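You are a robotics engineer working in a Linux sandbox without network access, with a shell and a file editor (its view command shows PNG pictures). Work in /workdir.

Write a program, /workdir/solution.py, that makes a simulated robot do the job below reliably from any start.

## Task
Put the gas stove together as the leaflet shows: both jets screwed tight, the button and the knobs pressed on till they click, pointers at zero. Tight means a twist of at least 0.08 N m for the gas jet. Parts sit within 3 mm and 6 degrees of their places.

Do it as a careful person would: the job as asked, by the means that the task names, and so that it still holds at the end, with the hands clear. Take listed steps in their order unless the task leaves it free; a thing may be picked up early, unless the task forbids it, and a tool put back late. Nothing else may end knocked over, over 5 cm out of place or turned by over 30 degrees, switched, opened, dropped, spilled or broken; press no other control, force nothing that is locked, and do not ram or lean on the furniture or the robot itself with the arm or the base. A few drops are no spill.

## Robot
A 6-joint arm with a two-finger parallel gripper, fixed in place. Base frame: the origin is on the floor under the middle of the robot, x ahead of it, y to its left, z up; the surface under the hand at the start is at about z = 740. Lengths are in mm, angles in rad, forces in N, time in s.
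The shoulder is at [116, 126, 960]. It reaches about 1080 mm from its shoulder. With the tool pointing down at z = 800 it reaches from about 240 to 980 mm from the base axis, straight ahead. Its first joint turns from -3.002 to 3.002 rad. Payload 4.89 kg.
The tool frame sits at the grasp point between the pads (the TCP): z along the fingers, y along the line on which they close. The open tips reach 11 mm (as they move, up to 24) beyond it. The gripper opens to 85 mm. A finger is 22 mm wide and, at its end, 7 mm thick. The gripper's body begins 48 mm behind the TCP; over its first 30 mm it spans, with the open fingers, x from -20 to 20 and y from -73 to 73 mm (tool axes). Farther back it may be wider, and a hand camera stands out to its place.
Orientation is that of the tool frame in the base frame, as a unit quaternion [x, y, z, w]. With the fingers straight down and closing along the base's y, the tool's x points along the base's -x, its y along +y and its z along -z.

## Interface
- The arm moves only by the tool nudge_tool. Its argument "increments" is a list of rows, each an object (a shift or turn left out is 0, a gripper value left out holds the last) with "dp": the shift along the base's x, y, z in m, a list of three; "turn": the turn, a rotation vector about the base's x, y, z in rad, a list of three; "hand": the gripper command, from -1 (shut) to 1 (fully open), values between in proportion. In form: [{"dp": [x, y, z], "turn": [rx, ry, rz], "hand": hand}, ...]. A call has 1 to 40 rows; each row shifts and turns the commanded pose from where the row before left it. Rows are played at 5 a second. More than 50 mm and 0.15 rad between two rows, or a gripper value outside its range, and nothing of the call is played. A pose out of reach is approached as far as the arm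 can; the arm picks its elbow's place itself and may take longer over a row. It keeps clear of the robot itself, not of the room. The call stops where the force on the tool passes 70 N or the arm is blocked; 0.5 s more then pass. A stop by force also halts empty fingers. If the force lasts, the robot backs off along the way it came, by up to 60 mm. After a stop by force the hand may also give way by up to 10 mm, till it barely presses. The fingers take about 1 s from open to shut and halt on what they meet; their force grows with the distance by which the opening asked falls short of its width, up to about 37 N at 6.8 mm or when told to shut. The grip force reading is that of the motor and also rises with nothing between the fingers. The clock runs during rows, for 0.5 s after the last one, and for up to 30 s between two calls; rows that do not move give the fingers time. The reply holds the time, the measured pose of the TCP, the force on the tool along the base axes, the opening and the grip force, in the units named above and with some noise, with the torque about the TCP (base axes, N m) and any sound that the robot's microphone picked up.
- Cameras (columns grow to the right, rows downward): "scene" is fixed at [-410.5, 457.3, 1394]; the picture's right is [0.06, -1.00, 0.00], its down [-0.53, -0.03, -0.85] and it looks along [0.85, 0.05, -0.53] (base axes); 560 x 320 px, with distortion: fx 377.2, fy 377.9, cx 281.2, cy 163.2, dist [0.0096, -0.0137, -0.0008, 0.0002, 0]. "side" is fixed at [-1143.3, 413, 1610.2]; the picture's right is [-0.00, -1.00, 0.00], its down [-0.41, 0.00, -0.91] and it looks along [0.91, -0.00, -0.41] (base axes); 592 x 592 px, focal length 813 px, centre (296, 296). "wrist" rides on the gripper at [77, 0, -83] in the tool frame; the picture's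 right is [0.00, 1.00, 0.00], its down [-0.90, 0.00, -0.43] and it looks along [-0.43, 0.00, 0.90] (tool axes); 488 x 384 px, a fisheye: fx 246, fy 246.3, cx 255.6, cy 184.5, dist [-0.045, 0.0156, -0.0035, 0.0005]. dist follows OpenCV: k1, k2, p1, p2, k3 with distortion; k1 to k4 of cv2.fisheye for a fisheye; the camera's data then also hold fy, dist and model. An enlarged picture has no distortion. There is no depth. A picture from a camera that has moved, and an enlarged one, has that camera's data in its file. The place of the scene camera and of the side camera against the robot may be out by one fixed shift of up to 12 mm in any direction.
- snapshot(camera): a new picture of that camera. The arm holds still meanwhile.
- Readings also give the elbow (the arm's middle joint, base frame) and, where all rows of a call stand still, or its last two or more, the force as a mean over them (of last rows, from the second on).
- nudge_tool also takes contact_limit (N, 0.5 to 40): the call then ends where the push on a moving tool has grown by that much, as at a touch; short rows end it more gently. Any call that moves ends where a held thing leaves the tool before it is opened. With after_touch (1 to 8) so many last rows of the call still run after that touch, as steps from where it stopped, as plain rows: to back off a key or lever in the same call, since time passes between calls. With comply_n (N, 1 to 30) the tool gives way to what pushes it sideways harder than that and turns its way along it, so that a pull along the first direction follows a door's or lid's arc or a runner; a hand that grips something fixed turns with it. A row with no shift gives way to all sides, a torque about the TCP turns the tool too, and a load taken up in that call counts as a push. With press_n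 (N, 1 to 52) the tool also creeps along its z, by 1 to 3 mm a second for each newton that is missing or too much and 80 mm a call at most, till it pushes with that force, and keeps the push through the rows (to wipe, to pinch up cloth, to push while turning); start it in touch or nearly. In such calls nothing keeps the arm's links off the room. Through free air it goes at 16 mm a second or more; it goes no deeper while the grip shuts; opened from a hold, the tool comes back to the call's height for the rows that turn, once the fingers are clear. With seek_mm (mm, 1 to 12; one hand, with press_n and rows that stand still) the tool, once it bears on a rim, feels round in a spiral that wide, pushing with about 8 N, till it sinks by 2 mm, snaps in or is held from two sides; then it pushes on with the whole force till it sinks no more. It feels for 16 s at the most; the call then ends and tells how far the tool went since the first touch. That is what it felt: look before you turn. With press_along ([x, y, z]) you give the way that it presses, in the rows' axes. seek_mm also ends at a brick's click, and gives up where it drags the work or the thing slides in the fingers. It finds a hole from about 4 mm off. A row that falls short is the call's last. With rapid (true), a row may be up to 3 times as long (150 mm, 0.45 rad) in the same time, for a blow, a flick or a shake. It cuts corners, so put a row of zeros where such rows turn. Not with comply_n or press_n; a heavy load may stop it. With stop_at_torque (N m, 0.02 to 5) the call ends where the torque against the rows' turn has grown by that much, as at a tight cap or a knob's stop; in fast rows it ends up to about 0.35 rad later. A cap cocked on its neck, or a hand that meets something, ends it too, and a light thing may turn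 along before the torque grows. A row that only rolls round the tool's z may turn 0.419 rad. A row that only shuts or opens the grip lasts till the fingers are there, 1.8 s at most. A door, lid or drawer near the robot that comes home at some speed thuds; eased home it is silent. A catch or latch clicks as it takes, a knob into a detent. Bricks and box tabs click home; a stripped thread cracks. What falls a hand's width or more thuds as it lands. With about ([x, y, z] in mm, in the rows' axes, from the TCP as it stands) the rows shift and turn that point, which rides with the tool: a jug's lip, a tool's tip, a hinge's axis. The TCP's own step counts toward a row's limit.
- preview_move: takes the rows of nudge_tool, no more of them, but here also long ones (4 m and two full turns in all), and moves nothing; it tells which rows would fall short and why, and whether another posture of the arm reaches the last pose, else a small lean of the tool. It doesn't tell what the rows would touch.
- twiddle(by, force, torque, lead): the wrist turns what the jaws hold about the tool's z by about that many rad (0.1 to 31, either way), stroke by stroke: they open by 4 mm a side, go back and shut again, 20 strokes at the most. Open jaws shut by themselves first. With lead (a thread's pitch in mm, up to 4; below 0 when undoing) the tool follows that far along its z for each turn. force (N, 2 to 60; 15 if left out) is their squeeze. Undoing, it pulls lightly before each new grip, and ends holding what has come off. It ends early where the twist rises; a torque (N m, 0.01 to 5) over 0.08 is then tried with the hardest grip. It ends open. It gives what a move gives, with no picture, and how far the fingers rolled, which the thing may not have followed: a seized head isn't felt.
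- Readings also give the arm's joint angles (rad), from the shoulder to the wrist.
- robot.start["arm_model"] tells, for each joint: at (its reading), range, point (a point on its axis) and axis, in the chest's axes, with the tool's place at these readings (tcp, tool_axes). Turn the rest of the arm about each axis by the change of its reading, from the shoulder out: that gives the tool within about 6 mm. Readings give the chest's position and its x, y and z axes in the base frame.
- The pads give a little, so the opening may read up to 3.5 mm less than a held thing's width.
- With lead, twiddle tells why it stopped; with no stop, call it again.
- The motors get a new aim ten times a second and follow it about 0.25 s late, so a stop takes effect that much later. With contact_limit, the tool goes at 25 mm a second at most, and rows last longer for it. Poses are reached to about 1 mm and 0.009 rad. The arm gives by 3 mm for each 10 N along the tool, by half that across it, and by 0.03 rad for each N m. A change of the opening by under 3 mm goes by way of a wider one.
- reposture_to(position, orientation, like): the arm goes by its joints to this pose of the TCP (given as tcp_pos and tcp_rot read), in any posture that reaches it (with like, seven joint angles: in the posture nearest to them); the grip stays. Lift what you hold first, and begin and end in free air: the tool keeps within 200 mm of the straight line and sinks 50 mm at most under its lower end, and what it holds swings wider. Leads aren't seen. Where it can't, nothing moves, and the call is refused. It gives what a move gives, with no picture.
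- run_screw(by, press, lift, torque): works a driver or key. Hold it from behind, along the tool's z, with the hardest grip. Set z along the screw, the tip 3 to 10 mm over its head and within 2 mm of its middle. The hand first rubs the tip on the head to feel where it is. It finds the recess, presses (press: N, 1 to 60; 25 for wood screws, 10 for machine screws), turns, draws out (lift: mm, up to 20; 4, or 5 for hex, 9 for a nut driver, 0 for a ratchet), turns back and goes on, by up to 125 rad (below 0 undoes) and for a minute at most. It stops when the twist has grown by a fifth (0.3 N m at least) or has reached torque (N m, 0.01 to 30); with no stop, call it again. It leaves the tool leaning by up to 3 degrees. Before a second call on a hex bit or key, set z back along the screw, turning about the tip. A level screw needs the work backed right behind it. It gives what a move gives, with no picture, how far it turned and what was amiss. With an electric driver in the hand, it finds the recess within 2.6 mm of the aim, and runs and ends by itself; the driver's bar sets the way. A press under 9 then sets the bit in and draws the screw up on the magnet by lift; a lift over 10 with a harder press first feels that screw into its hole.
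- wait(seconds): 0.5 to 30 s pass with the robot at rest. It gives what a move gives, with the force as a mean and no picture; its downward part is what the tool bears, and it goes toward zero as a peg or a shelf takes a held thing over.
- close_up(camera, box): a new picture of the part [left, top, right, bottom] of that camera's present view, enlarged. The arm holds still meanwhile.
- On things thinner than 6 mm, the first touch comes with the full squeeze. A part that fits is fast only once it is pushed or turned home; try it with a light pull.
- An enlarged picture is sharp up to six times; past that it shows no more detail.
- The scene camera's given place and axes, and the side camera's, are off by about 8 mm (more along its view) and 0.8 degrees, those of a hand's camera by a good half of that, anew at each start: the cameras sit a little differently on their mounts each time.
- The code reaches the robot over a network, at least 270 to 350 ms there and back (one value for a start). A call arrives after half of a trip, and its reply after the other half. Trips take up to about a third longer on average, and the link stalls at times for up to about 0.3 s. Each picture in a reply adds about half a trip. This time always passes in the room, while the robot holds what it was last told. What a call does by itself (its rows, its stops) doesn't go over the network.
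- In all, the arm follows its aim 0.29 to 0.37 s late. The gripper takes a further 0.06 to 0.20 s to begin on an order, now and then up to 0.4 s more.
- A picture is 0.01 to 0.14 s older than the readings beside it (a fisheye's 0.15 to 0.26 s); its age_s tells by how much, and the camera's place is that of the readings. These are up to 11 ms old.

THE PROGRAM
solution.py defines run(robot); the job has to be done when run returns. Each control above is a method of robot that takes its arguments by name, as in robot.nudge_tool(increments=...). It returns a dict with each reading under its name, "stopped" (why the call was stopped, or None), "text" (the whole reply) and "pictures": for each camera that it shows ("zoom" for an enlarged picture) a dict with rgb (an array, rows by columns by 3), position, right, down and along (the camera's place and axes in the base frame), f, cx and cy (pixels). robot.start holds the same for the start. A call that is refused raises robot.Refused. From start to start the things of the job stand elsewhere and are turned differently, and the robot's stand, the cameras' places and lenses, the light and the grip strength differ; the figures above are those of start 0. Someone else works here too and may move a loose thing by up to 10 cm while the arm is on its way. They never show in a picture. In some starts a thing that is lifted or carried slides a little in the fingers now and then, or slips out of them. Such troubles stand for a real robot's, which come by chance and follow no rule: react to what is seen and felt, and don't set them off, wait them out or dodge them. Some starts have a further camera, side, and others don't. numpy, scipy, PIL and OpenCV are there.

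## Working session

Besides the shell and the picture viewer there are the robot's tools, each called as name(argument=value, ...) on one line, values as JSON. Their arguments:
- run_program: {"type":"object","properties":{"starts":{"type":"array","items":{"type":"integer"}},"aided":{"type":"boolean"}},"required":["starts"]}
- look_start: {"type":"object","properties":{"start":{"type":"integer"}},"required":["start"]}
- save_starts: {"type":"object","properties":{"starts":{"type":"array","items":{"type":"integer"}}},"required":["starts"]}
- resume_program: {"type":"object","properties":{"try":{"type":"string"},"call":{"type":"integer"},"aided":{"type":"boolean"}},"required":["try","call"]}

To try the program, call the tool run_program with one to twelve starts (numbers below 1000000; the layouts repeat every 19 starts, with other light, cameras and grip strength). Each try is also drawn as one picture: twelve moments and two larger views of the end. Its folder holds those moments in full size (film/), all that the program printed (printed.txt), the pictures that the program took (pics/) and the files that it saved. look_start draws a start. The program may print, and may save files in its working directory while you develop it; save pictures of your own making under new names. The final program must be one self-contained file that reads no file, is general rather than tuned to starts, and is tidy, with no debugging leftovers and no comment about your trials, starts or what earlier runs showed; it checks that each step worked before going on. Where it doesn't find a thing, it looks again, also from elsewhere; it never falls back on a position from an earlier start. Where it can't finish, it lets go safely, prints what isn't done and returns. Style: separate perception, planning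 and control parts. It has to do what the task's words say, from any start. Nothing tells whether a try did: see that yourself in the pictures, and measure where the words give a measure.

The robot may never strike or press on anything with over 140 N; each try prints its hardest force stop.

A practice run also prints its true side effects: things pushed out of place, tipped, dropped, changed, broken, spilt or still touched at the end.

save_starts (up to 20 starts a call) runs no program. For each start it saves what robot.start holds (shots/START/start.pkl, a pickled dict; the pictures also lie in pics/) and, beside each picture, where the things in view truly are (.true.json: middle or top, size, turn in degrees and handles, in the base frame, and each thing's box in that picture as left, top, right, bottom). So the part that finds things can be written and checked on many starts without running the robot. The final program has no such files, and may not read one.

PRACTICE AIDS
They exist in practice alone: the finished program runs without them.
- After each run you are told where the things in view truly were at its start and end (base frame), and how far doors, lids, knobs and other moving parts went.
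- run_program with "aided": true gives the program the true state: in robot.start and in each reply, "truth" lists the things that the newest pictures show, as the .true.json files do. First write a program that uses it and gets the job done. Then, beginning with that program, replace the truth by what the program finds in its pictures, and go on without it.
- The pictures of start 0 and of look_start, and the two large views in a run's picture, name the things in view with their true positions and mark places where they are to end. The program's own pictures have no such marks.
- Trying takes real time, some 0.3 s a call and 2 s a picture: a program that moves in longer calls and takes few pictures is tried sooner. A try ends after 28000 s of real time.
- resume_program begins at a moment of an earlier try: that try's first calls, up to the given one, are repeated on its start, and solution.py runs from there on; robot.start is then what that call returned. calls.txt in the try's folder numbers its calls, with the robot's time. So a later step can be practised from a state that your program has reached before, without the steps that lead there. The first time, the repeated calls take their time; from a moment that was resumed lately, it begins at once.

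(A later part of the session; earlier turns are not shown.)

```bash
cd /workdir; cmp solution.py runs/039_start2035/solution.py && echo "same as run"; sed -n 2175,2307p solution.py; for s in $(seq 2024 2035); do echo "== $s"; cat runs/039_start$s/printed.txt; done
```

```text
same as run
        pose, grip = arm.pose @ self.held, shift(*apply(arm.pose, 18 * UP))
        pose = grip @ turn(*pose[2, 0] * pose[:3, 1]) @ inverse(grip) @ pose
        self.held = inverse(arm.pose) @ raised(pose, (spot - pose)[2, 3])

    def click(self, home):
        """Presses a knob or the button onto its spindle. Tells whether it clicked."""
        arm = self.arm
        arm.sounds.clear()
        self.insert(home)
        for force in (12, 15, 22):
            if arm.has_heard_click() or self.height_over(home) < -3:
                break
            arm.press(force, **(dict(seek_mm=3) if self.height_over(home) > 4 and force > 12 else dict(comply_n=3)))
        return arm.has_heard_click()

    def screw(self, home):
        """Starts the jet's thread without letting go, then turns it stroke by stroke. Tells whether it took."""
        arm = self.arm
        self.insert(home)
        if self.height_over(home) > 5.5:
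            arm.press(6, seek_mm=2)
        if self.height_over(home) > 5.5:
            return False
        axis = shift(*(arm.pose @ self.held)[:3, 3])
        room = ROLL_LIMIT - arm.reach.solve(arm.pose).roll
        arm.press(4, [axis @ turn(z=-angle) @ inverse(axis) @ arm.aim for angle in np.arange(0.14, room, 0.14)])
        arm.ease()
        arm.grip(JET.width + 8)
        centred = home @ grip_on(JET, arm.reach.yaw_for(home[:3, 3], 0) - yaw_of(home), 0, 0, 0)
        arm.move(raised(centred, (arm.pose - centred)[2, 3]), settle=True)
        arm.align()
        for _ in range(4):
            arm.twiddle(by=31, force=20, torque=0.14, lead=1.0)
            if "torque asked" in arm.stop:
                return True
        raise Setback("the gas jet does not get tight")

    def is_home(self, kind, home):
        """Looks whether the part sits in its home: from where the hand is, and in doubt from all round."""
        def shows(views, least):
            pose, quality = fit_seated(kind, views, home)
            return quality > least and is_at(kind, pose, home)

        middle = kind.middle(home)
        return (kind not in BARS and shows([self.eye.close(middle, kind.span + 40)], 0.65)) \
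            or shows(self.look_round(Part(kind, home), middle, kind.size + 30), 0.5)

    def put_on(self, kind, place):
        """Fetches a part, brings it to its place on the stove and fastens it there."""
        arm, world = self.arm, self.world
        self.fetch(kind, world.home(kind, place))
        fasten = {JET: self.screw, UPPER_BAR: self.cross, KNOB: self.click, BUTTON: self.click}.get(kind, self.seat)
        for attempt, slid in enumerate((0, 0, 1.5, -3, 4.5, -6) if kind in BARS else (0, 0)):
            if kind in BARS and attempt in (1, 4):
                self.level_bar()
            self.held = self.held @ shift(slid)
            yaw = world.seating(kind, self.held, world.home(kind, place), roll=-2.6 if kind is JET else None)[1]
            stance = place @ turn(z=yaw)
            self.travel(world.over(kind, world.home(kind, stance), self.held))
            self.check_stove()
            self.check_hold()
            if fasten(world.home(kind, stance)):
                break
        else:
            raise Setback(f"the {kind.name} does not go home")
        world.seated.append((kind, place))
        self.let_go()
        arm.move(arm.reach.within(raised(arm.aim, 45), 8), opening=OPEN, settle=True)

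    def mount(self, step):
        """Does that step of the leaflet and checks it."""
        world, (kind, place) = self.world, STEPS[step]
        if len(world.seated) == step:
            self.put_on(kind, place)
        home = world.home(kind, place)
        if not self.is_home(kind, home):
            world.seated.pop()
            world.loose.append(Part(kind, home, sure=True, stray=True))
            raise Setback(f"the {kind.name} does not sit in its place")
        world.failed.clear()

    # ------------------------------------------------------------ the whole job

    def get_clear(self):
        """Rises after a setback, sets down what is still held, and gives the part that has fallen, if any."""
        arm = self.arm
        last = arm.pose
        arm.move(arm.reach.within(raised(arm.aim @ shift(z=-20), 35), 8), step=15)
        if self.part is not None and arm.opening == 0 and arm.width > 2.5:
            self.set_down()
        part, self.part = self.part, None
        return part, last

    def recover(self):
        part, last = self.get_clear()
        if self.stale:
            self.find_stove_again()
        if part is not None:
            self.fallen = True
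            self.search(part.kind, self.world.landings(part, last @ self.held))

    def persist(self, step, *arguments):
        """Tries a step until it works or keeps failing. Tells whether it worked."""
        setbacks = Counter()
        for _ in range(14):
            try:
                if setbacks:
                    self.recover()
                step(*arguments)
                return True
            except (Setback, self.robot.Refused, ValueError, np.linalg.LinAlgError) as setback:
                print(setback)
                setbacks[str(setback)[:30]] += 1
                if setbacks[str(setback)[:30]] >= getattr(setback, "tries", 3):
                    break
        return False

    def withdraw(self):
        self.get_clear()
        self.arm.move(self.arm.reach.within(raised(self.arm.aim, max(0, TABLE_GUESS + 330 - self.arm.aim[2, 3]))))

    def run(self):
        if self.persist(self.prepare):
            for step in range(len(STEPS)):
                if not self.persist(self.mount, step):
                    break
        self.persist(self.withdraw)
        missing = [kind.name for kind, _ in STEPS[len(self.world.seated):]]
        print("not done: " + ", ".join(missing) if missing else "the stove is put together")


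def run(robot):
    Job(robot).run()
== 2024
the fingers met something on their way to the drip dish
the drip dish is not where it was seen
the stove is put together
== 2025
the stove is put together
== 2026
the stove is put together
== 2027
the fingers did not shut on the small flame crown
the small flame crown is not where it was seen
the stove is put together
== 2028
the stove is put together
== 2029
the stove is put together
== 2030
the part has slipped out of the fingers
the fingers did not shut on the large burner cap
the large burner cap is not where it was seen
the part has slipped out of the fingers
the stove is put together
== 2031
the part has slipped out of the fingers
the fingers did not shut on the drip dish
the mixer tube lies askew in the fingers
the part has slipped out of the fingers
the stove is put together
== 2032
the part has slipped out of the fingers
the part has slipped out of the fingers
the part has slipped out of the fingers
the stove is put together
== 2033
the stove is put together
== 2034
the fingers did not shut on the button
the button is not where it was seen
the stove is put together
== 2035
the stove is put together
```

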